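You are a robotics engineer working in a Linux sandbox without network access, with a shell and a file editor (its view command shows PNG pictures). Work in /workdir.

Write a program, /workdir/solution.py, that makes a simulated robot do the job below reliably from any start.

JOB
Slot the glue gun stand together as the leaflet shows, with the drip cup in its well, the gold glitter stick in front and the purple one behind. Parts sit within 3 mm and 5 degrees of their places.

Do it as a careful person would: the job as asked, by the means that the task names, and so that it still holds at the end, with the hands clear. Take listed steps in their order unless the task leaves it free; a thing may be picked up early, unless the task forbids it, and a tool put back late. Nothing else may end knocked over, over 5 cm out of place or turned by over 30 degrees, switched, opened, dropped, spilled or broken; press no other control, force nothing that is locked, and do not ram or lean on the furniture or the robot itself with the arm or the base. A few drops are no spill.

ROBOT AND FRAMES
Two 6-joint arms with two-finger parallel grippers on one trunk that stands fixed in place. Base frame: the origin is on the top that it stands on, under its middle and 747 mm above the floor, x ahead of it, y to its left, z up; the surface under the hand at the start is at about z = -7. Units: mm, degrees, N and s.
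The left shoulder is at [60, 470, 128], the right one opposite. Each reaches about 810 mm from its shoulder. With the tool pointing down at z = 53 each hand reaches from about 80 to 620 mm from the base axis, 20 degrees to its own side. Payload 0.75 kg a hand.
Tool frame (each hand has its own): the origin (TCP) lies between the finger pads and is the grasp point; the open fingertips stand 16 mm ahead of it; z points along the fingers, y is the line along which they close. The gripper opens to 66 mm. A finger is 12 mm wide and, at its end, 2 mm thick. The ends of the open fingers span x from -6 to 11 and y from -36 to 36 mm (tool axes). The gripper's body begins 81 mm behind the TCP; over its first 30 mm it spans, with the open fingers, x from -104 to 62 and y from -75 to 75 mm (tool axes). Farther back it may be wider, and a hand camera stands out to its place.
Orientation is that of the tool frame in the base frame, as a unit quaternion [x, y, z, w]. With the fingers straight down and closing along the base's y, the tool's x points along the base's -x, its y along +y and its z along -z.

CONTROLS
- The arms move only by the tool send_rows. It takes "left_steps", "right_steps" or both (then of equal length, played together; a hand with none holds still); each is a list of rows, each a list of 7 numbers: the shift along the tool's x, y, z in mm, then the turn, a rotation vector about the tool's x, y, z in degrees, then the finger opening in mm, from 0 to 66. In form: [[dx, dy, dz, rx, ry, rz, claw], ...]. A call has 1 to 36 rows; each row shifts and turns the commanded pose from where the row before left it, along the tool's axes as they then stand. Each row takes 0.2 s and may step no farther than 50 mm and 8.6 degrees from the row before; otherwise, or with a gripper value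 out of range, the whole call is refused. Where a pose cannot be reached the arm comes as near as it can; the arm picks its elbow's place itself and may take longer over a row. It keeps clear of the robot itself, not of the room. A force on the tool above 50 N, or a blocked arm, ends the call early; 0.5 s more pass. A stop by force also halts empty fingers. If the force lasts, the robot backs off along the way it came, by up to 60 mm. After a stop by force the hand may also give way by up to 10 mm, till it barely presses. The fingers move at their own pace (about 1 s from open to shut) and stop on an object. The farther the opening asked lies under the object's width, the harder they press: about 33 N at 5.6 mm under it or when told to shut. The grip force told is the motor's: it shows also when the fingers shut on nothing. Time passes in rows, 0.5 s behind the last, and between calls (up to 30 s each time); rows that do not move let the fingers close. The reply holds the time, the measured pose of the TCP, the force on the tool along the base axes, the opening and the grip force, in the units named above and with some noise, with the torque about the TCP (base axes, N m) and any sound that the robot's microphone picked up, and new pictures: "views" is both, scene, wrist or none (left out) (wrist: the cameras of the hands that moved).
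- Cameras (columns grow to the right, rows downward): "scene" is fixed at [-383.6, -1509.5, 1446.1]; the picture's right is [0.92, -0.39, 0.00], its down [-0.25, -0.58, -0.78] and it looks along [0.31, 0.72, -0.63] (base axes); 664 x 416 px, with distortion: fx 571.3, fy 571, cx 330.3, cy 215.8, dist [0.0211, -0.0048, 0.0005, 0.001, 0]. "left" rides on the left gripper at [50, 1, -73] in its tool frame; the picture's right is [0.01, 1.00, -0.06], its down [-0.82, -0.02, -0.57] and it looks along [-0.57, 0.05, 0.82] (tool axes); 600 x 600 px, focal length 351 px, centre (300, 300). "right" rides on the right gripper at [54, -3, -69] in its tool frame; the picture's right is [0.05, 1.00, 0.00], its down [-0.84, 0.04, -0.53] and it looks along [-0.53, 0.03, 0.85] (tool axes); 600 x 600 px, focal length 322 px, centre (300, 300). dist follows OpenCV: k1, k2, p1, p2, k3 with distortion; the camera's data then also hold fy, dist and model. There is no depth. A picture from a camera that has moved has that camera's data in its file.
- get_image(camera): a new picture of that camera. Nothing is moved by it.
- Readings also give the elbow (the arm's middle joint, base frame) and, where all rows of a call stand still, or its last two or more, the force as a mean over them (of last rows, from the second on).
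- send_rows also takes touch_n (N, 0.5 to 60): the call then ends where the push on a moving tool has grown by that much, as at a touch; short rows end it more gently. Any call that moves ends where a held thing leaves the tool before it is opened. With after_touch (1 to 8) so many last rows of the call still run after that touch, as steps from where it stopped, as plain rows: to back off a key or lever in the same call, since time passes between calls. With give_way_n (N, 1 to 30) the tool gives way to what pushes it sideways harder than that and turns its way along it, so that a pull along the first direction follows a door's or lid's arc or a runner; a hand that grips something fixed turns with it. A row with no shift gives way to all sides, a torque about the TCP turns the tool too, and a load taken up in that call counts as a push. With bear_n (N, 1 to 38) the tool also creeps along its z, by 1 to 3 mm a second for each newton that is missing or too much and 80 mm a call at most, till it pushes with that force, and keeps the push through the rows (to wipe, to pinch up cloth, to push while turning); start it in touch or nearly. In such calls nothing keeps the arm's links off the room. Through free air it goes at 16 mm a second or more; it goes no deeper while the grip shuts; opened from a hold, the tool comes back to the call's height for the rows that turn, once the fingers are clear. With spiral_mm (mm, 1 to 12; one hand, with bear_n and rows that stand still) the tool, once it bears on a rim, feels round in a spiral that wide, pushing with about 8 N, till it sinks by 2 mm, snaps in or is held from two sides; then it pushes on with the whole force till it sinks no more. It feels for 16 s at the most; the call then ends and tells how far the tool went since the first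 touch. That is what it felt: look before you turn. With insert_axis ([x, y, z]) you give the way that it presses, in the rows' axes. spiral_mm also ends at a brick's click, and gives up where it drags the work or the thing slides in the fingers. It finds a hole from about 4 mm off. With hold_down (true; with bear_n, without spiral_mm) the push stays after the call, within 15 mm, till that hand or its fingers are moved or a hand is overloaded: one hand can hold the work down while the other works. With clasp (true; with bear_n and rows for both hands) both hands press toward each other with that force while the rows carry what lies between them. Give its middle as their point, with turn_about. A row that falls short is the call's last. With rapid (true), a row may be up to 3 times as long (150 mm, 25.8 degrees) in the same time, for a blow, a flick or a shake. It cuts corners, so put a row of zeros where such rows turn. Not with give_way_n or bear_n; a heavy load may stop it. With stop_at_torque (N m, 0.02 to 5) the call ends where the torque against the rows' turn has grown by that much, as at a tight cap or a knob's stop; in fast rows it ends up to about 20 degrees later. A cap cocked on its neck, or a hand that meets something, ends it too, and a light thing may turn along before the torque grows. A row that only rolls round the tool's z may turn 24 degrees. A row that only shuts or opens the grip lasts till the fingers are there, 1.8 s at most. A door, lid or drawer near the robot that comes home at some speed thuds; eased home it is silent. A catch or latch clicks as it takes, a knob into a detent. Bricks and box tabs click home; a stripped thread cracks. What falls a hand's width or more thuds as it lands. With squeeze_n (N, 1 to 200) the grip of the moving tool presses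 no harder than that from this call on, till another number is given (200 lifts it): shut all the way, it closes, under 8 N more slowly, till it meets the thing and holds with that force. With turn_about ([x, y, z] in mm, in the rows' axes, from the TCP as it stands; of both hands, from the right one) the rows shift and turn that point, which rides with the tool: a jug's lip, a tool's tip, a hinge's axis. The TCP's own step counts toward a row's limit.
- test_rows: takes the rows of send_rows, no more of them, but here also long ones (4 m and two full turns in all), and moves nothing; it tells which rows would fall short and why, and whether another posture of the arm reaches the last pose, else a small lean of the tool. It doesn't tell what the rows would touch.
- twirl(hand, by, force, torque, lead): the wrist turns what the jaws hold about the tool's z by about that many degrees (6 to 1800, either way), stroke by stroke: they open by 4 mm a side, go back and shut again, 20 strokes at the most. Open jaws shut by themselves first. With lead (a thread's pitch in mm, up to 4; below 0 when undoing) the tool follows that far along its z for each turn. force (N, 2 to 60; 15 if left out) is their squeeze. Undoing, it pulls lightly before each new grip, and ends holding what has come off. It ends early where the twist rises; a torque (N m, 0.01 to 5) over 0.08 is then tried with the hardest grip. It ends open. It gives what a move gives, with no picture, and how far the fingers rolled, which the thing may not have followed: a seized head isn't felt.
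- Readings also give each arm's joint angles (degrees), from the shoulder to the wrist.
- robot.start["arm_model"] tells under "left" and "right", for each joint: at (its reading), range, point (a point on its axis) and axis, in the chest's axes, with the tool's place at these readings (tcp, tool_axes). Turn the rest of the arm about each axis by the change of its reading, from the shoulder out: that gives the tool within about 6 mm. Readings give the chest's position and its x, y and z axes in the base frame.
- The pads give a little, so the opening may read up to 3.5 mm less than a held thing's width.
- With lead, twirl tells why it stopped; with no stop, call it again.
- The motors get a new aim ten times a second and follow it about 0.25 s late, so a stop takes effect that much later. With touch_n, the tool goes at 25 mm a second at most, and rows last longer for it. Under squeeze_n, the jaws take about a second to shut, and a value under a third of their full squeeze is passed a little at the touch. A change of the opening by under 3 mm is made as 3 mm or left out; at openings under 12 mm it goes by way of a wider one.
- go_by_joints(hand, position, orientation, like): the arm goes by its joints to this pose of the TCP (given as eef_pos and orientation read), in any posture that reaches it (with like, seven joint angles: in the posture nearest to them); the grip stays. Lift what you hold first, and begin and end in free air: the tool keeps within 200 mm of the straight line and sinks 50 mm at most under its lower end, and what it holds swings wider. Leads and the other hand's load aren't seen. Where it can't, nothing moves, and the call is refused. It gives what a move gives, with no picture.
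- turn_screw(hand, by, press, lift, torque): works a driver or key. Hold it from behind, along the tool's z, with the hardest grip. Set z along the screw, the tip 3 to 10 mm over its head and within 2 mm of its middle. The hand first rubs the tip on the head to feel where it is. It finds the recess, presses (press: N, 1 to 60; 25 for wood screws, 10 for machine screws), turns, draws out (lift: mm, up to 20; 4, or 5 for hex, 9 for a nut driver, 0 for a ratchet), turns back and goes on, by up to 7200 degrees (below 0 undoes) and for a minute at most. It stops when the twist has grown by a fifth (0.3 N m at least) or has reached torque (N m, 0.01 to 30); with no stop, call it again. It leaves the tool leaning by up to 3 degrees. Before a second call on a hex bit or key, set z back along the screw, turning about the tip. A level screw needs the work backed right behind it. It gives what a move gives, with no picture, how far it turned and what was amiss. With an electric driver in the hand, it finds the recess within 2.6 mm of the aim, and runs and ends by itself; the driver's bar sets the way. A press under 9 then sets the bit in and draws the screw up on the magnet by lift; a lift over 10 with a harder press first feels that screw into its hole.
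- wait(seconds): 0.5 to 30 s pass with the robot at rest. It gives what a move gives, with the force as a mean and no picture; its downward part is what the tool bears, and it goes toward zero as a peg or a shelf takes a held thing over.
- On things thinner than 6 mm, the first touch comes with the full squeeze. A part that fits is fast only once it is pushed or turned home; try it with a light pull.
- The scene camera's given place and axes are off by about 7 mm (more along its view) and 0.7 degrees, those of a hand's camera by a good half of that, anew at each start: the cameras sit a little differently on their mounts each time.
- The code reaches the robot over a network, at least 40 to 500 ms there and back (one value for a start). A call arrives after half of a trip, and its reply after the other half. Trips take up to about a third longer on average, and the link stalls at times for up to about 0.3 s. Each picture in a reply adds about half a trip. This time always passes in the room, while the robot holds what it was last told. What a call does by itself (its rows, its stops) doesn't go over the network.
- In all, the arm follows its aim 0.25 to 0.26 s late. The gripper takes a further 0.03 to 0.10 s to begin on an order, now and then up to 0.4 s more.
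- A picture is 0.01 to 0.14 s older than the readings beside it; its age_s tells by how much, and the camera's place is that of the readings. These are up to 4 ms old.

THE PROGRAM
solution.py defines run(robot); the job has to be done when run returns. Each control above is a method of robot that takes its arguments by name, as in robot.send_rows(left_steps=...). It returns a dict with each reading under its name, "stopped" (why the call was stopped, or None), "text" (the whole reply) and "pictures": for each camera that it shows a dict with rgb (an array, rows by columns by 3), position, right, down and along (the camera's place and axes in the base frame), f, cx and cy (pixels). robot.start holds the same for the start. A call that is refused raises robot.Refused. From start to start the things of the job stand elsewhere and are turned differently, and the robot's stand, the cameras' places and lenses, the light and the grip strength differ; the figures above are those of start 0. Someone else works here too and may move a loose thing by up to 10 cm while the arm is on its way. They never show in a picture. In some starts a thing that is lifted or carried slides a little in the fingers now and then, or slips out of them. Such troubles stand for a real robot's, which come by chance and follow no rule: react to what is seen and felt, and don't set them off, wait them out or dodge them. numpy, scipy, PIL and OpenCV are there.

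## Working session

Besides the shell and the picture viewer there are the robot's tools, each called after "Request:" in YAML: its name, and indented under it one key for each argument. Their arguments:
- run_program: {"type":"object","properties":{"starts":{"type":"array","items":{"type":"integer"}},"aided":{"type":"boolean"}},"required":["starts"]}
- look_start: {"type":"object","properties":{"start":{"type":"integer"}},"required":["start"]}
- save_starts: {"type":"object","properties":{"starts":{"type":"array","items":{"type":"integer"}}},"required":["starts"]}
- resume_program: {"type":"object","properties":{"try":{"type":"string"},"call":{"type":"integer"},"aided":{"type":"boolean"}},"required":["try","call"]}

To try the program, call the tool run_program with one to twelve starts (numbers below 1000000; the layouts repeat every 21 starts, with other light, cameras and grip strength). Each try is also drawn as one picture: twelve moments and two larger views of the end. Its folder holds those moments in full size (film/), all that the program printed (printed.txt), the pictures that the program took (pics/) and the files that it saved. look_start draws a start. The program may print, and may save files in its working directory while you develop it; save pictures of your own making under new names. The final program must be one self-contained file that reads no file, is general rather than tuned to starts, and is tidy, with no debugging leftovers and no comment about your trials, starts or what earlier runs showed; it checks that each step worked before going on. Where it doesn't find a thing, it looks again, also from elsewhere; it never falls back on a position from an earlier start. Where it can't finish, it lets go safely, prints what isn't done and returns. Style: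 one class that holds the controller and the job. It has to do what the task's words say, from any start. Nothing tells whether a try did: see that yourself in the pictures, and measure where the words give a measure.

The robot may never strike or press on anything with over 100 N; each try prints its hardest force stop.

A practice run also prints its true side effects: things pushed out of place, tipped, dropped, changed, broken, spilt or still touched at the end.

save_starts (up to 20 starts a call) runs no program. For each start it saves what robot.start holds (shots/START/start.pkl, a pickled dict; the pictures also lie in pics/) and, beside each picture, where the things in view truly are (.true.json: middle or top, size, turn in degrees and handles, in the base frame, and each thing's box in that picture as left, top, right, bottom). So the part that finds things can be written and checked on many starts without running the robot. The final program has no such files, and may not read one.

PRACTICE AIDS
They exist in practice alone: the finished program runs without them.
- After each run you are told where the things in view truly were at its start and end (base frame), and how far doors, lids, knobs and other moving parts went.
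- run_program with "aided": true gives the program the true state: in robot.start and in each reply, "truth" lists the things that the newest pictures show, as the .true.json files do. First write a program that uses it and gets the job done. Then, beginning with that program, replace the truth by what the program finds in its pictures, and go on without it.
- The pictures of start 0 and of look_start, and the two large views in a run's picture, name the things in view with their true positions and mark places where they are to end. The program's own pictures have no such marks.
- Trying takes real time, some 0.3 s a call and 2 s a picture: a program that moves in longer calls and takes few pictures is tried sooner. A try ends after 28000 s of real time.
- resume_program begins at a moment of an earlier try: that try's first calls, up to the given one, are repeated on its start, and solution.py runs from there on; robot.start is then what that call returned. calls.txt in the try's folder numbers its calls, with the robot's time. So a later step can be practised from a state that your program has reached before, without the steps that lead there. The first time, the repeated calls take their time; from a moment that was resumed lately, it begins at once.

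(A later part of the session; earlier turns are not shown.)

```bash
cd /workdir && ls && cat build.sh && cat src/core.py
```

```text
an1.py
an2.py
an3.py
build.sh
dbg.txt
dev.py
mont.py
pics
rect.py
runs
shots
show.py
solution.py
src
start0
t1.py
t2.py
t3.py
t4.py
t5.py
t6.py
t7.py
t8.py
xlib.py
#!/bin/bash
# build.sh [final]
cd /workdir
if [ "$1" = final ]; then cat src/{core,shapes,kit,ctl,job}.py | grep -v '#DBG' > solution.py
else cat src/{core,shapes,kit,ctl,job,devhook}.py $1 > solution.py; fi
python -c "import ast;ast.parse(open('solution.py').read())"; wc -l solution.py
import itertools
from types import SimpleNamespace as Record

import cv2
import numpy as np
from scipy.spatial import ConvexHull
from scipy.spatial.transform import Rotation

DEG = np.pi / 180
BLACK = 0.025  # light level under which contrast is mostly grain


# ---------------------------------------------------------------- poses (4 x 4, mm)

def pose(p=(0, 0, 0), rot=None, yaw=0.0):
    T = np.eye(4)
    T[:3, :3] = turn([0, 0, yaw]) if rot is None else rot
    T[:3, 3] = p
    return T


def turn(degrees):
    return cv2.Rodrigues(np.array(degrees, float) * DEG)[0]


def turn_of(rot):
    return Rotation.from_matrix(rot[:3, :3]).as_rotvec() / DEG


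def yaw_of(T):
    return np.arctan2(T[1, 0], T[0, 0]) / DEG


def inv(T):
    return pose(-T[:3, :3].T @ T[:3, 3], T[:3, :3].T)


def apply(T, points):
    return np.asarray(points, float) @ T[:3, :3].T + T[:3, 3]


def nudged(T, step, about=None):
    """T shifted by step[:3] and turned by step[3:] about a point, all in the outer frame."""
    about = T[:3, 3] if about is None else np.asarray(about, float)
    rot = turn(step[3:]) if len(step) > 3 else np.eye(3)
    return pose(about + step[:3] - rot @ about, rot) @ T


def step_to(goal, T):
    return np.r_[goal[:3, 3] - T[:3, 3], turn_of(goal[:3, :3] @ T[:3, :3].T)]


def length(v):
    return np.linalg.norm(v, axis=-1)


def unit(v):
    return v / (length(v)[..., None] + 1e-12)


# ---------------------------------------------------------------- shapes

def circle(x, y, r, n=32):
    a = np.arange(n) * 2 * np.pi / n
    return np.c_[x + r * np.cos(a), y + r * np.sin(a)]


def oblong(x, y, w, h, r=0.0):
    arc = np.linspace(0, 90, 4) if r else np.zeros(1)
    return np.array([[x + sx * (w / 2 - r) + r * np.cos((a + 90 * i) * DEG),
                      y + sy * (h / 2 - r) + r * np.sin((a + 90 * i) * DEG)]
                     for i, (sx, sy) in enumerate([(1, 1), (-1, 1), (-1, -1), (1, -1)]) for a in arc])


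def prism(outline, low, high, holes=(), axes=(0, 1, 2), gap=2.0):
    """An outline drawn out along axes[2]. Its edges are rows of: point, direction, the two faces' normals, crease."""
    loops = [np.array(outline, float)] + [np.array(hole, float)[::-1] for hole in holes]
    edges = []

    def spread(span):
        n = max(1, round(span / gap))
        return (np.arange(n) + 0.5) / n * span

    for is_hole, loop in enumerate(loops):
        runs = np.roll(loop, -1, 0) - loop
        along = unit(runs)
        out = np.c_[along[:, 1], -along[:, 0]]
        for i, corner in enumerate(loop):
            for level, up in [(high, 1)] if is_hole else [(high, 1), (low, -1)]:
                edges += [[*(corner + s * along[i]), level, *along[i], 0, 0, 0, up, *out[i], 0, 1]
                          for s in spread(length(runs[i]))]
            if out[i - 1] @ along[i] < 0:
                edges += [[*corner, low + s, 0, 0, 1, *out[i - 1], 0, *out[i], 0, out[i - 1] @ out[i] < 0.6]
                          for s in spread(high - low)]
    edges, order = np.array(edges), np.argsort(axes)
    at, along, face_a, face_b = (edges[:, i:i + 3][:, order] for i in (0, 3, 6, 9))
    return Record(at=at, along=along, face_a=face_a, face_b=face_b, crease=edges[:, 12] > 0, axes=list(axes),
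                  starts=np.vstack(loops), runs=np.vstack([np.roll(loop, -1, 0) - loop for loop in loops]),
                  corners=len(loops[0]), box=np.array([[*loops[0].min(0), low], [*loops[0].max(0), high]]))


def blocks(solid, points, eye):
    """Which of the lines of sight from the points to the eye pass through the solid."""
    p, d = points[:, solid.axes], (eye - points)[:, solid.axes] + 1e-9
    bounds = (solid.box[:, None] - p) / d
    enter, leave = np.maximum(bounds.min(0).max(1), 0), np.minimum(bounds.max(0).min(1), 1)
    hit = enter < leave
    if hit.any():
        a = (p + enter[:, None] * d)[hit, None, :2] - solid.starts
        d, e = d[hit, None, :2], solid.runs
        det = e[:, 0] * d[..., 1] - e[:, 1] * d[..., 0] + 1e-12
        on_edge = (a[..., 0] * d[..., 1] - a[..., 1] * d[..., 0]) / det
        on_ray = (a[..., 0] * e[:, 1] - a[..., 1] * e[:, 0]) / det
        crossed = (on_edge >= 0) & (on_edge < 1) & (on_ray > -1e-7)
        hit[hit] = (crossed.sum(1) % 2 == 1) | (crossed & (on_ray < (leave - enter)[hit, None])).any(1)
    return hit


# ---------------------------------------------------------------- fitting shapes to pictures

def project(view, points):
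    q = apply(inv(view.T), points)
    return view.f * q[..., :2] / np.maximum(q[..., 2:], 1.0) + view.centre


def pick(image, uv):
    u, v = (np.clip(np.rint(uv[..., i]).astype(int), 0, image.shape[1 - i] - 1) for i in (0, 1))
    return image[v, u]


def edge_maps(image):
    """How strong an edge each pixel has, for eight directions, at three degrees of blur."""
    image = np.log(cv2.GaussianBlur(image, (0, 0), 0.9) + BLACK)
    gx, gy = (cv2.Sobel(image, -1, *d, scale=1 / 8) for d in ((1, 0), (0, 1)))
    xx, yy, xy = (gx * gx).sum(2), (gy * gy).sum(2), (gx * gy).sum(2)
    size, angle = np.sqrt(xx + yy), np.arctan2(2 * xy, xx - yy)
    size = size ** 2 / (size ** 2 + 0.08 ** 2) * (size / (cv2.dilate(size, np.ones((5, 5))) + 1e-6)) ** 2
    maps = np.dstack([size * np.maximum(np.cos(angle - i * np.pi / 4), 0) ** 2 for i in range(8)])
    return [cv2.GaussianBlur(cv2.dilate(maps, np.ones((n, n))), (0, 0), n / 2) for n in (9, 5, 3)]


def seen_edges(view, body, T, others=()):
    """The edge points of a body at T that the view shows, with their pixels and the normals there."""
    eye = apply(inv(T), view.T[:3, 3])
    rows = []
    for s in body.solids:
        a, b = (((eye - s.at) * n).sum(1) > 0 for n in (s.face_a, s.face_b))
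        rows.append(np.c_[s.at, s.along, unit(s.face_a + s.face_b), a ^ b][(a ^ b) | (a & s.crease)])
    rows = np.vstack(rows)
    at, along, out = apply(T, rows[:, :3]), rows[:, 3:6] @ T[:3, :3].T, rows[:, 6:9] @ T[:3, :3].T
    uv = project(view, at)
    run = project(view, at + along) - uv
    keep = pick(view.free, uv) & (length(run) > 0.25) & (apply(inv(view.T), at)[:, 2] > 15)
    for thing, where in [(body, T)] + [(o, o.T) for o in others if o is not body]:
        back = inv(where)
        for s in thing.solids:
            keep[keep] = ~blocks(s, apply(back, (at + 0.3 * out)[keep]), apply(back, view.T[:3, 3]))
    normal = unit(np.c_[run[:, 1], -run[:, 0]])
    normal *= np.where(((project(view, at + out) - uv) * normal).sum(1) < 0, -1, 1)[:, None]
    return Record(at=at[keep], uv=uv[keep], normal=normal[keep], rim=rows[keep, 9] > 0)


def joined(records):
    return Record(**{key: np.concatenate([getattr(r, key) for r in records]) for key in vars(records[0])})


def pixel_rates(view, at, about):
    """Pixels moved per mm of shift and per degree of turn about a point."""
    q = apply(inv(view.T), at)
    rate = np.zeros((len(at), 2, 3))
    rate[:, 0, 0] = rate[:, 1, 1] = 1
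    rate[:, :, 2] = -q[:, :2] / q[:, 2:]
    rate = rate * (view.f / q[:, 2, None, None]) @ view.T[:3, :3].T
    return np.dstack([rate, np.cross((at - about)[:, None], rate) * DEG])


def edge_offsets(view, edges, reach):
    """For each edge point, how many pixels along its normal the picture's edge lies, and how clear that is."""
    s = np.arange(-reach - 1.5, reach + 1.6, 0.5)
    tangent = edges.normal[:, ::-1] * [1, -1]
    line = edges.uv[:, None] + s[:, None] * edges.normal[:, None]
    strips = [cv2.remap(view.image, (line + t * tangent[:, None]).astype("f4"), None, cv2.INTER_CUBIC,
                        borderMode=cv2.BORDER_REPLICATE) for t in (-1.5, 0, 1.5)]
    profile = sum(strips) / 3
    rise = profile[:, 2:] - profile[:, :-2]
    slope, contrast = length(rise), length(rise[:, 1:-1] / (profile[:, 2:-2] + BLACK))
    askew = length(strips[2] - strips[0])[:, 2:-2] / 3
    left, mid, right = slope[:, :-2], slope[:, 1:-1], slope[:, 2:]
    peak = (mid >= left) & (mid > right) & (askew < 0.6 * mid)
    clear = peak * contrast ** 2 / (contrast ** 2 + 0.09 ** 2)
    best = np.arange(len(mid)), np.argmax(clear * contrast ** 0.3 * np.exp(-0.7 * (s[2:-2] / reach) ** 2), 1)
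    fine = (left - right)[best] / np.minimum((left - 2 * mid + right)[best], -1e-9) / 4
    return s[2:-2][best[1]] + np.clip(fine, -0.5, 0.5), clear[best]


def rough_steps(views, edges, about, sigma, rng, keep=3):
    """The few steps within sigma that lay the edges best on the pictures' edges: a random search, coarse to fine."""
    sets = []
    for view, e in zip(views, edges):
        if view.maps is None:
            view.maps = edge_maps(view.image)
        i = rng.permutation(len(e.at))[:200]
        bins = np.rint(np.arctan2(e.normal[i, 1], e.normal[i, 0]) / (np.pi / 8)).astype(int) % 8
        sets.append((view, e.uv[i], pixel_rates(view, e.at[i], about), bins))
    rates = np.vstack([rate.reshape(-1, 6) for _, _, rate, _ in sets])
    if len(rates) < 20:
        return [np.zeros(6)]
    metric = 2 * rates.T @ rates / len(rates)
    steps = np.vstack([np.zeros(6), rng.normal(size=(2500, 6)) * sigma])
    for level, radius in ((0, 6.0), (0, 4.0), (1, 2.5), (1, 1.5), (2, 1.0), (2, 1.0)):
        score = -0.004 * ((steps / sigma) ** 2).sum(1)
        for view, uv, rate, bins in sets:
            px = np.clip(uv[..., None] + rate @ steps.T + 0.5, 0, len(view.free) - 1).astype(int)
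            score += view.maps[level][px[:, 1], px[:, 0], bins[:, None]].sum(0) * 2 / len(rates)
        left, best = steps[np.argsort(-score)[:400]], []
        while len(left) and len(best) < 12:
            best.append(left[0])
            d = left - left[0]
            left = left[(d @ metric * d).sum(1) > max(radius, 2.5) ** 2]
        spread = np.linalg.cholesky(np.linalg.inv(3 * metric / radius ** 2 + np.diag(2 / sigma ** 2)))
        steps = np.vstack([best, np.repeat(best, 60, 0) + rng.normal(size=(60 * len(best), 6)) @ spread.T])
    return best[:keep]


def fit(views, edges_at, about, sigma, rough=True):
    """The rigid motion, of about sigma, that lays edges_at(view, motion) on the edges in the pictures."""
    sigma, about, results = np.array(sigma, float), np.array(about, float), []
    starts = [np.zeros(6)]
    if rough:
        starts = rough_steps(views, [edges_at(v, np.eye(4)) for v in views], about, sigma, np.random.default_rng(0))
    for step in starts:
        for reach, scale in ((5, 2.0), (3, 1.2), (2, 0.7), (2, 0.5)):
            rates, offsets, clear = [np.zeros((0, 6))], [np.zeros(0)], [np.zeros(0)]
            for view in views:
                e = edges_at(view, nudged(np.eye(4), step, about))
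                if len(e.at):
                    rates.append((pixel_rates(view, e.at, about + step[:3]) * e.normal[..., None]).sum(1))
                    for store, values in zip((offsets, clear), edge_offsets(view, e, reach)):
                        store.append(values)
            rates, offsets, clear = np.vstack(rates), np.concatenate(offsets), np.concatenate(clear)
            change = np.zeros(6)
            for _ in range(6):
                weight = clear / (1 + ((offsets - rates @ change) / scale) ** 2) ** 1.5
                normal = (rates.T * weight) @ rates / 2 + np.diag(1 / sigma ** 2)
                change = np.linalg.solve(normal, (rates.T * weight) @ offsets / 2 - step / sigma ** 2)
            step = step + change
        met = (clear * np.exp(-0.5 * (offsets - rates @ change) ** 2 / 0.8 ** 2)).sum()
        results.append(Record(motion=nudged(np.eye(4), step, about), step=step, count=len(clear),
                              match=met / (len(clear) + 10), doubt=np.linalg.inv(normal)))
    return max(results, key=lambda r: r.match - 0.003 * ((r.step / sigma) ** 2).sum())


def fit_body(views, body, T, sigma, others=(), about=(0, 0, 0), rough=True):
    """A body's pose near T; sigma is in mm and degrees along and about the body's own axes."""
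    local = [Record(**{**vars(v), "T": inv(T) @ v.T}) for v in views]
    near = [Record(**{**vars(o), "T": inv(T) @ o.T}) for o in others if o is not body]
    result = fit(local, lambda v, motion: seen_edges(v, body, motion, near), about, sigma, rough)
    for view, copy in zip(views, local):
        view.maps = copy.maps
    result.T = T @ result.motion
    return result


def fit_camera(view, bodies, sigma, others=(), rough=True):
    """A camera's pose from the bodies whose places are known."""
    def edges_at(v, motion):
        moved = Record(**{**vars(v), "T": inv(motion) @ v.T})
        e = joined([seen_edges(moved, b, b.T, [*bodies, *others]) for b in bodies])
        e.at = apply(motion, e.at)
        return e

    result = fit([view], edges_at, view.T[:3, 3], sigma, rough)
    result.T = inv(result.motion) @ view.T
    return result


def silhouette(view, solids, T):
    mask = np.zeros(view.free.shape, "u1")
    for s in solids:
        a, b = s.starts, s.starts + s.runs
        low, high = (np.full((len(a), 1), level) for level in s.box[:, 2])
        walls = np.stack([np.c_[a, low], np.c_[b, low], np.c_[b, high], np.c_[a, high]], 1)
        walls = apply(T, walls[..., np.argsort(s.axes)])[:s.corners]
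        for face in [walls[:, 0], walls[:, 3], *walls]:
            fill(mask, view, face)
    return mask > 0


def fill(mask, view, polygon):
    """Draws what lies in front of the camera of a flat polygon."""
    depth = apply(inv(view.T), polygon)[:, 2] - 5
    if depth.min() < 0:
        pairs = zip(polygon, np.roll(polygon, -1, 0), depth, np.roll(depth, -1))
        polygon = [p for a, b, da, db in pairs
                   for p in [a] * int(da > 0) + ([a + (b - a) * da / (da - db)] if da * db < 0 else [])]
    if len(polygon):
        cv2.fillPoly(mask, [np.rint(project(view, polygon) * 8).astype("i4")], 1, shift=3)


def grown(mask, pixels):
    """The mask with its rim moved out by so many pixels, or in if they are below zero."""
    change = cv2.dilate if pixels > 0 else cv2.erode
    return change(mask.astype("u1"), np.ones((2 * abs(pixels) + 1,) * 2, "u1")) > 0


# ---------------------------------------------------------------- the arms

def forward(arm, q):
    """The tool's pose at joint angles q, and how it moves with each degree of them."""
    T, axes, points = np.eye(4), [], []
    for axis, point, angle in zip(arm.axes, arm.points, q - arm.zero):
        axes.append(T[:3, :3] @ axis)
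        points.append(apply(T, point))
        rot = turn(axis * angle)
        T = T @ pose(point - rot @ point, rot)
    T = T @ arm.home
    return T, np.c_[np.cross(axes, T[:3, 3] - points) * DEG, axes].T


def inverse(arm, T, q):
    """The joint angles near q that bring the tool to T, or None."""
    for _ in range(30):
        now, rates = forward(arm, q)
        error = step_to(T, now)
        if abs(error).max() < 1e-3:
            return q
        change = np.linalg.lstsq(rates, error, rcond=None)[0]
        q = q + change * min(1, 25 / abs(change).max())
        q[2] = max(q[2], 2)
    return None


def between(a, b, mm, degrees):
    """Evenly spaced poses after a, up to b."""
    step = step_to(b, a)
    n = int(max(length(step[:3]) / mm, length(step[3:]) / degrees)) + 1
    return [nudged(a, step * (i + 1) / n) for i in range(n)]


def hand_pose(p, heading, lean=0.0):
    """A tool that points down with its camera looking toward the heading; lean swings the fingers that way."""
    return pose(p, turn([0, 0, heading]) @ turn([0, 180 - lean, 0]))


def raised(T, mm):
    return nudged(T, [0, 0, mm])
```

```bash
cd /workdir && cat src/shapes.py src/kit.py src/ctl.py
```

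```text
# The kit at its nominal size. The stand's frame has its origin in the middle of the base's top,
# x from the well to the sticks' holes, y from the front to the back.
BOARD_Z = -18.0
WELL = (-64, 0)
STICK_HOLES = [(85, -30), (85, 30)]
SIDE_RACKS = [(-230, -45), (-230, 40)]
REST_RACKS = [(190, -20), (265, -20)]
STICK_RACKS = [(186, 115), (234, 115)]
BASE = [prism(oblong(0, 0, 200, 110, 6), BOARD_Z, 0,
              [circle(*WELL, 24, 48), *(circle(*xy, 6.05, 16) for xy in STICK_HOLES),
               *(oblong(x, y, w, 6.7) for x, w in ((-7, 20.7), (40, 30.7)) for y in (-22, 22))], gap=2.5)]
RACKS = [*(prism(oblong(*xy, 110, 30, 3), BOARD_Z, -2, gap=4) for xy in SIDE_RACKS),
         *(prism(oblong(*xy, 28, 92, 3), BOARD_Z, -2, gap=4) for xy in REST_RACKS),
         prism(oblong(210, 115, 85, 32, 3), BOARD_Z, 0, gap=4),
         *(prism(oblong(*cleat), BOARD_Z, -12, gap=5) for cleat in
           ((-105.5, 0, 8, 40), (105.5, 0, 8, 40), (-65, -60.5, 40, 8), (65, 60.5, 40, 8))),
         prism(oblong(0, 40, 840, 310), BOARD_Z - 9, BOARD_Z, gap=14)]
FINGER = np.array([[-16.15, 4, -25], [-1.6, 0, 15.75], [8.5, 0, 15.75], [8.5, 1.65, 15.75], [18.55, 25.8, -37.3]])


def plate(outline):
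    return [prism(outline, -3, 3, axes=(0, 2, 1), gap=1.5)]


def rest_plate(height, mouth):
    half = [(17.5, 0), (18.65, 1.2), (18.65, 14), (25.35, 14), (25.35, 1.2), (26.5, 0), (38, 0), (38, height - 4),
            (34, height), (mouth + 8, height), (mouth + 4.5, height - 11), (mouth, height - 16)]
    return plate(half + [(-x, z) for x, z in half[::-1]])


SIDE = plate([(-45, 12), (-37, 12), (-37, 0), (-17, 0), (-17, 12), (5, 12), (5, 0), (35, 0), (35, 12), (45, 12),
              (45, 83), (43, 86), (33, 82), (31.35, 79), (31.35, 62), (24.65, 62), (24.65, 76), (23, 79),
              (-25, 62.5), (-26.65, 59), (-26.65, 42), (-33.35, 42), (-33.35, 57), (-35, 59.5), (-44, 56.5), (-45, 53)])
NOZZLE_REST = rest_plate(50, 5)
BARREL_REST = rest_plate(56, 9)
CUP = [prism(circle(0, 0, 22.7, 48), 0, 26, [circle(0, 0, 20, 48)])]
STICK = [prism(circle(0, 0, 5.5, 24), 0, 100, gap=1.5)]

# Hues beside the board's own, as (log red / green, log yellow / blue).
HUES = [("plain", 0, 0), ("plain", 0.15, 0.3), ("plain", 0.3, -0.1), ("wood", 0.55, 0.7), ("wood", 0.5, 1.05),
        ("wood", 0.8, 0.95), ("wood", 0.75, 1.45), ("gold", 0.72, 2.15), ("pink", 1.1, 0.4), ("purple", 1.1, -0.7),
        ("green", -0.6, 0.55), ("teal", -0.55, -0.25), ("teal", -1.3, -0.55)]


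def hues(image):
    red, green, blue = np.moveaxis(np.log(image + 0.004), -1, 0)
    return np.stack([red - green, (red + green) / 2 - blue], -1)


def coloured(view, colour):
    return np.array([name == colour for name, *_ in HUES])[view.hue] & view.free


def finger_lines(opening):
    return [FINGER * [1, side, 1] + [0, side * opening / 2, 0] for side in (1, -1)]


def hand_blocks(opening):
    """The hand as convex blocks in the tool frame, each from two levels of (z, x from, x to, y from, y to)."""
    g = opening / 2
    levels = [[(-81, -104, 62, -75, 75), (-150, -104, 62, -75, 75)], [(-52, 34, 85, -26, 26), (-110, 34, 90, -26, 26)]]
    for s in (1, -1):
        knuckle = (-37, -21, 19, s * g, s * (g + 26))
        levels += [[(16, -3, 9, s * g, s * (g + 2)), knuckle], [knuckle, (-81, -36, 20, s * g, s * (g + 50))]]
    return [np.array([[x, y, z] for z, x0, x1, y0, y1 in block for x in (x0, x1) for y in (y0, y1)])
            for block in levels]


def kit():
    """The loose parts in the leaflet's order.

    seat: where it belongs; depth: how far it slides in; spins: turns that leave it the same; hold: where it is
    gripped; lies: how it can rest on a level top; cover: how much of it shows its colour at the least.
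    """
    def part(name, solids, colour, seat, depth, height, hold, **more):
        return Record(**{**dict(name=name, solids=solids, colour=colour, seat=seat, depth=depth, hold=hold, T=None,
                                middle=np.array([0, 0, height / 2]), width=6, opening=26, squeeze=200, cover=0.6,
                                round=False, spins=[0], racks=[], lies=[np.eye(4)], done=False), **more})

    sides = [pose((*xy, -14)) for xy in SIDE_RACKS]
    rests = dict(spins=[0, 180], racks=[pose((*xy, -14), yaw=90) for xy in REST_RACKS])
    sticks = dict(round=True, spins=range(0, 360, 30), width=11, opening=30,
                  racks=[pose((*xy, -14)) for xy in STICK_RACKS])
    return [part("back side", SIDE, "wood", pose((20, 22, -12)), 12, 80, (0, 0, 56), racks=sides[::-1]),
            part("front side", SIDE, "wood", pose((20, -22, -12)), 12, 80, (0, 0, 56), racks=sides),
            part("nozzle rest", NOZZLE_REST, "pink", pose((-10, 0, 16), yaw=90), 33, 50, (0, 0, 32), **rests),
            part("barrel rest", BARREL_REST, "green", pose((48, 0, 36), yaw=90), 33, 56, (0, 0, 36), **rests),
            part("drip cup", CUP, "teal", pose((*WELL, -12)), 12, 26, (0, 0, 31), round=True, spins=range(0, 360, 30),
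                 width=45, opening=64, squeeze=14, cover=0.4),
            part("purple stick", STICK, "purple", pose((*STICK_HOLES[1], -14)), 14, 100, (0, 0, 84), **sticks),
            part("gold stick", STICK, "gold", pose((*STICK_HOLES[0], -14)), 14, 100, (0, 0, 84), **sticks)]


JOINTS = [0, 1, 3, 4, 5, 6]  # the readings' third joint is fixed
TRAVEL_Z = 190.0


class Setback(Exception):
    """A step did not work out."""


class StandBuilder:
    """Drives the two arms and builds the stand. Poses are in the stand's frame and at the kit's nominal size."""

    def __init__(self, robot):
        self.robot = robot
        self.arms = [self.new_arm(name, 5 + 15 * i) for i, name in enumerate(("left", "right"))]
        self.left, self.right = self.arms
        self.take_readings(robot.start)
        # What the pictures calibrate: the stand's x, y, z, turn and size, and for each arm
        # the offsets of its joints, of its foot and of its camera.
        self.state = np.r_[315, -50, 20, -90, 1, np.zeros(30)]
        offsets = [1.2, 0.5, 0.5, 3, 2.5, 2.5] + [3] * 3 + [0.3] * 3 + [0.4] * 3
        self.doubt = np.diag(np.array([60, 120, 10, 6, 0.05] + offsets * 2) ** 2)
        self.base = Record(solids=BASE, T=np.eye(4))
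        self.racks = Record(solids=RACKS, T=np.eye(4))
        self.parts = kit()

    def new_arm(self, name, slot):
        start = self.robot.start
        model, chest = start["arm_model"][name], np.array(start["chest position"])
        home = pose(model["tcp"] + chest, Rotation.from_matrix(np.transpose(model["tool_axes"])).as_matrix())
        mount = inv(home) @ self.camera_reading(start["pictures"][name])
        play = np.array([0.2, 0.9, 0.45, 0.2, 0.3, 0.25])
        return Record(name=name, slot=slot, home=home, aim=home, axes=unit(np.array(model["axis"])[JOINTS]),
                      points=np.array(model["point"])[JOINTS] + chest, zero=np.array(model["at"])[JOINTS],
                      limits=np.array(model["range"])[JOINTS], told_mount=mount, mount=mount, claw=66.0,
                      lag=np.array([play, -play]) + [0, 0.4, 0, 0, 0, 0], part=None, grip=None, view=None)

    def other(self, arm):
        return self.right if arm is self.left else self.left

    # ------------------------------------------------------------ readings and calibration

    @staticmethod
    def camera_reading(picture):
        axes = np.transpose([picture["right"], picture["down"], picture["along"]])
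        return pose(picture["position"], Rotation.from_matrix(axes).as_matrix())

    def take_readings(self, reply):
        for arm in self.arms:
            T = pose(reply[arm.name + "_eef_pos"], Rotation.from_quat(reply[arm.name + "_orientation"]).as_matrix())
            told = np.array(reply[arm.name + "_joint angles"])[JOINTS]
            finer = inverse(arm, T, told)
            arm.q = told if finer is None else finer
            arm.width = reply[arm.name + "_grip_width"]
            arm.force = np.array(reply.get(arm.name + "_mean force", reply[arm.name + "_ft_force"]))

    @property
    def size(self):
        return self.state[4]

    def tool(self, arm, q=None, state=None, camera=False):
        """Where the tool, or its camera, truly is at these joint readings."""
        state = self.state if state is None else state
        own = state[arm.slot:arm.slot + 15]
        T = nudged(forward(arm, (arm.q if q is None else q) + own[:6])[0], own[6:9])
        if camera:
            T = T @ nudged(arm.mount, own[9:], (0, 0, 10))
        T = inv(pose(state[:3], yaw=state[3])) @ T
        return pose(T[:3, 3] / state[4], T[:3, :3])

    def joints_for(self, arm, T, near=None, spare=3.0):
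        """The joint readings that truly put the tool at T, or None if it is out of reach."""
        own = self.state[arm.slot:arm.slot + 15]
        T = nudged(pose(self.state[:3], yaw=self.state[3]) @ pose(T[:3, 3] * self.size, T[:3, :3]), -own[6:9])
        if near is None:
            out = T[:3, 3] - arm.points[0]
            bearing, up = np.arctan2(out[1], out[0]) / DEG, arm.axes[0, 2]
            roll = (bearing - np.arctan2(-T[0, 1], T[1, 1]) / DEG + 180) % 360 - 180
            near = np.array([bearing * up, 20, 70, 0, 80, roll * up])
        q = inverse(arm, T, near + own[:6])
        if q is None:
            return None
        q = q - own[:6]
        low = arm.limits[:, 0] + spare + [0, 0, 15 + spare, 0, 0, 0]
        return q if (q > low).all() and (q < arm.limits[:, 1] - spare).all() else None

    def camera_rates(self, arm, q, state):
        """The camera's pose, and how it moves with the calibration."""
        T = self.tool(arm, q, state, camera=True)
        rates = np.zeros((6, len(state)))
        for i in [*range(5), *range(arm.slot, arm.slot + 15)]:
            rates[:, i] = step_to(self.tool(arm, q, state + 1e-4 * np.eye(len(state))[i], camera=True), T) / 1e-4
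        return T, rates

    def calibrate(self, arm, q, seen):
        """A Kalman step that takes in where a picture showed the camera to be."""
        state = self.state
        for _ in range(3):
            T, rates = self.camera_rates(arm, q, state)
            gain = self.doubt @ rates.T @ np.linalg.inv(rates @ self.doubt @ rates.T + seen.doubt)
            state = self.state + gain @ (step_to(seen.T, T) + rates @ (state - self.state))
        self.state, self.doubt = state, self.doubt - gain @ rates @ self.doubt
        self.doubt = (self.doubt + self.doubt.T) / 2

    # ------------------------------------------------------------ moving

    def send(self, arm, aims, rest=1, **options):
        """Sends the arm through these aims (joint angles). False if it was stopped on the way."""
        rows, poses, at = [], [], arm.aim
        for q in aims:
            for T in between(at, forward(arm, q)[0], 48, 8.3):
                step = inv(at) @ T
                shift, spin = np.round(step[:3, 3], 1), np.round(turn_of(step), 2)  # as fine as the robot takes them
                at = at @ pose(shift, turn(spin))
                rows.append([*shift.tolist(), *spin.tolist(), arm.claw])
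                poses.append(at)
        rows, poses = rows + [[0.0] * 6 + [arm.claw]] * rest, poses + [at] * rest
        for i in range(0, len(rows), 36):
            reply = self.robot.send_rows(**{arm.name + "_steps": rows[i:i + 36]}, **options)
            self.take_readings(reply)
            arm.aim = poses[i:i + 36][-1]
            if reply["stopped"] or "out of reach" in reply["text"]:
                dbg("STOP", arm.name, reply["stopped"], "reach" in reply["text"], step_to(forward(arm, arm.q)[0], arm.aim))  #DBG
                arm.aim = forward(arm, arm.q)[0]
                return False
        return True

    @staticmethod
    def aim_for(arm, q, change):
        """The aim that gets the joints to q against their friction; a joint with no change is left slack."""
        return q - arm.lag.mean(0) + np.clip(change / 0.05, -1, 1) * (arm.lag[0] - arm.lag[1]) / 2

    def shift_joints(self, arm, change, learn=True):
        """A small move in free air, which also shows how far each joint trails its aim."""
        before, aim = arm.q, self.aim_for(arm, arm.q + change, np.sign(change))
        done = self.send(arm, [aim], rest=2)
        if done and learn:
            for i in np.flatnonzero(change):
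                way, moved = int(change[i] > 0), abs(arm.q[i] - before[i]) > 0.08
                miss = arm.q[i] - aim[i] - arm.lag[way, i] if moved else -np.sign(change[i]) * max(abs(change[i]), 0.1)
                arm.lag[way, i] += 0.5 * np.clip(miss, -0.6, 0.6)
        return done

    def route(self, arm, poses, speed):
        q, at, aims = arm.q, self.tool(arm), []
        for goal in poses:
            for T in between(at, goal, speed, 7):
                after = self.joints_for(arm, T, q, spare=-1 if len(aims) < 3 else 1)
                if after is None:
                    return None
                aims.append(self.aim_for(arm, after, after - q))
                q = after
            at = goal
        return aims

    def go(self, arm, *poses, speed=28.0):
        """Moves the tool along straight lines through the poses."""
        aims = self.route(arm, poses, speed)
        if aims is None:
            raise Setback(f"the {arm.name} hand can't reach")
        if not self.send(arm, aims):
            raise Setback(f"the {arm.name} hand was stopped")

    def settle(self, arm, T, mm=0.9, tries=4):
        """Corrects what friction has left the tool short of T."""
        for _ in range(tries):
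            error = step_to(T, self.tool(arm))
            q = self.joints_for(arm, T, arm.q, spare=0)
            if q is None or (length(error[:2]) < mm and abs(error[2]) < 2 * mm and length(error[3:]) < 0.7 * mm):
                break
            change = q - arm.q
            self.shift_joints(arm, change * (abs(change) > [0.06, 0.12, 0.12, 0.12, 0.12, 0.12]))
            dbg("  settle", error, "->", step_to(T, self.tool(arm)))  #DBG

    def travel(self, arm, T):
        """Up, across above everything on the board, and down to T."""
        here = self.tool(arm)
        height = TRAVEL_Z if arm.part else TRAVEL_Z - 45
        up, over = (raised(X, max(height - X[2, 3], 0)) for X in (here, T))
        if up[2, 3] > here[2, 3] + 8:
            self.go(arm, up)
        if self.route(arm, [over, T], 28) is not None:
            return self.go(arm, over, T)
        q = self.joints_for(arm, over)
        if q is None:
            raise Setback(f"the {arm.name} hand can't reach")
        if not self.send(arm, np.linspace(arm.q, q, int(abs(q - arm.q).max() / 4) + 2)[1:]):
            raise Setback(f"the {arm.name} hand was stopped")
        self.go(arm, T)

    def set_claw(self, arm, opening, **options):
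        arm.claw = float(opening)
        self.send(arm, [], rest=3, **options)

    # ------------------------------------------------------------ seeing

    def picture(self, arm):
        picture = self.robot.get_image(camera=arm.name)["pictures"][arm.name]
        image = cv2.GaussianBlur((picture["rgb"].astype("f4") / 255) ** 2.2, (0, 0), 0.6)
        free = np.zeros(image.shape[:2], bool)
        free[4:-4, 4:-4] = True
        q = inverse(arm, self.camera_reading(picture) @ inv(arm.told_mount), arm.q)
        return Record(image=image, free=free, f=picture["f"], centre=np.array([picture["cx"], picture["cy"]]) - 0.5,
                      maps=None, q=arm.q if q is None else q)

    def find_mount(self, arm, view):
        """Where the camera sits on the hand, from the fingers in its picture."""
        shares = [(1, 0, 0.03, 0.8, 40), (1, 2, 0.2, 0.8, 12), (3, 4, 0.05, 0.6, 40)]
        at, along = np.hstack([[line[a] + np.linspace(*share)[:, None] * (line[b] - line[a]),
                                np.tile(unit(line[b] - line[a]), (share[2], 1))]
                               for line in finger_lines(arm.width) for a, b, *share in shares])

        def edges_at(v, motion):
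            points = apply(motion, at)
            uv = project(v, points)
            keep = pick(v.free, uv)
            normal = unit((project(v, points + along) - uv)[:, ::-1] * [1, -1])
            return Record(at=points[keep], uv=uv[keep], normal=normal[keep])

        view.T = arm.told_mount
        seen = fit([view], edges_at, (0, 0, 10), [4, 4, 4, 0.1, 0.1, 0.3])
        dbg("mount", arm.name, seen.step, seen.match)  #DBG
        if seen.match > 0.45:
            arm.mount = inv(seen.motion) @ arm.told_mount
        return seen.match > 0.45

    def mask_hands(self, arm, view, both=True):
        mask = np.zeros(view.free.shape, "u1")
        own = Record(T=arm.mount, f=view.f, centre=view.centre)
        for line, side in zip(finger_lines(arm.width), (1, -1)):
            uv = project(own, [line[0] * 2 - line[1], *line, line[-1] + [0, side * 80, 0]])
            cv2.fillPoly(mask, [np.vstack([uv, uv[-1] + [0, 1500], uv[0] + [0, 900]]).astype("i4")], 1)
        if both:
            other = self.other(arm)
            for block in hand_blocks(other.width):
                corners = apply(self.tool(other), block / self.size)
                for face in ConvexHull(block).simplices:
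                    fill(mask, view, corners[face])
        view.free = view.free & ~grown(mask, 4)

    def guess_camera(self, view):
        """The camera's pose, shifted so that the base-shaped patch of wood in its picture lies at the origin."""
        xs, ys = np.arange(-330, 330, 3), np.arange(-180, 180, 3)
        points = np.dstack([*np.meshgrid(xs, ys), np.zeros((len(ys), len(xs)))])
        uv = project(view, points)
        seen = pick(view.free, uv)
        warmth = pick(hues(view.image).sum(2), uv)
        if seen.sum() < 500:
            return view.T
        wood = seen * np.where(warmth > np.percentile(warmth[seen], 25) + 1.3, 1, -1)
        pattern = np.pad(np.ones((35, 64), "f4"), 8, constant_values=-0.6)
        row, column = np.unravel_index(np.argmax(cv2.filter2D(wood.astype("f4"), -1, pattern)), wood.shape)
        return nudged(view.T, -points[row, column])

    def things(self):
        for arm in self.arms:
            if arm.part:
                arm.part.T = self.tool(arm) @ arm.grip
        return [self.base, self.racks] + [part for part in self.parts if part.T is not None]

    def look(self, arm, at_stand=False, first=False):
        """A picture from a hand's camera, with the camera's pose found from the base and the racks in it."""
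        view = self.picture(arm)
        mounted = not first or self.find_mount(arm, view)
        joints = np.arange(arm.slot, arm.slot + 6)
        self.doubt[joints, joints] += np.array([0.04, 0.04, 0.05, 0.12, 0.12, 0.12]) ** 2
        view.T, rates = self.camera_rates(arm, view.q, self.state)
        self.mask_hands(arm, view, both=not first)
        sigma = np.minimum(2 * np.sqrt(np.diag(rates @ self.doubt @ rates.T)), [12, 12, 12, 3, 3, 3])
        known = [self.base] if at_stand else [self.base, self.racks]  # the base has play between its cleats
        others = [thing for thing in self.things() if not any(thing is k for k in known)]
        if first:
            view.T, sigma = self.guess_camera(view), [12, 12, 12, 3, 3, 3]
            view.T = fit_camera(view, [self.base], sigma).T
        seen = fit_camera(view, known, sigma, others)
        view.placed = mounted and seen.match > (0.55 if first else 0.4) and seen.count > (300 if first else 40)
        if view.placed:
            self.calibrate(arm, view.q, seen)
        view.T = self.tool(arm, view.q, camera=True)
        board = silhouette(view, RACKS[-1:], np.eye(4)) & view.free & ~silhouette(view, BASE, np.eye(4))
        if board.sum() > 15000 or arm.view is None:
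            tint = np.median(view.image[board if board.any() else view.free], 0)
            view.tint = tint / tint.mean()
        else:
            view.tint = arm.view.tint
        hue = hues(cv2.GaussianBlur(view.image, (0, 0), 0.7) / view.tint)
        view.hue = np.argmin([(hue[..., 0] - a) ** 2 + (hue[..., 1] - b) ** 2 for _, a, b in HUES], 0)
        arm.view = view
        dbg_look(self, arm, view, seen)  #DBG
        return view
```

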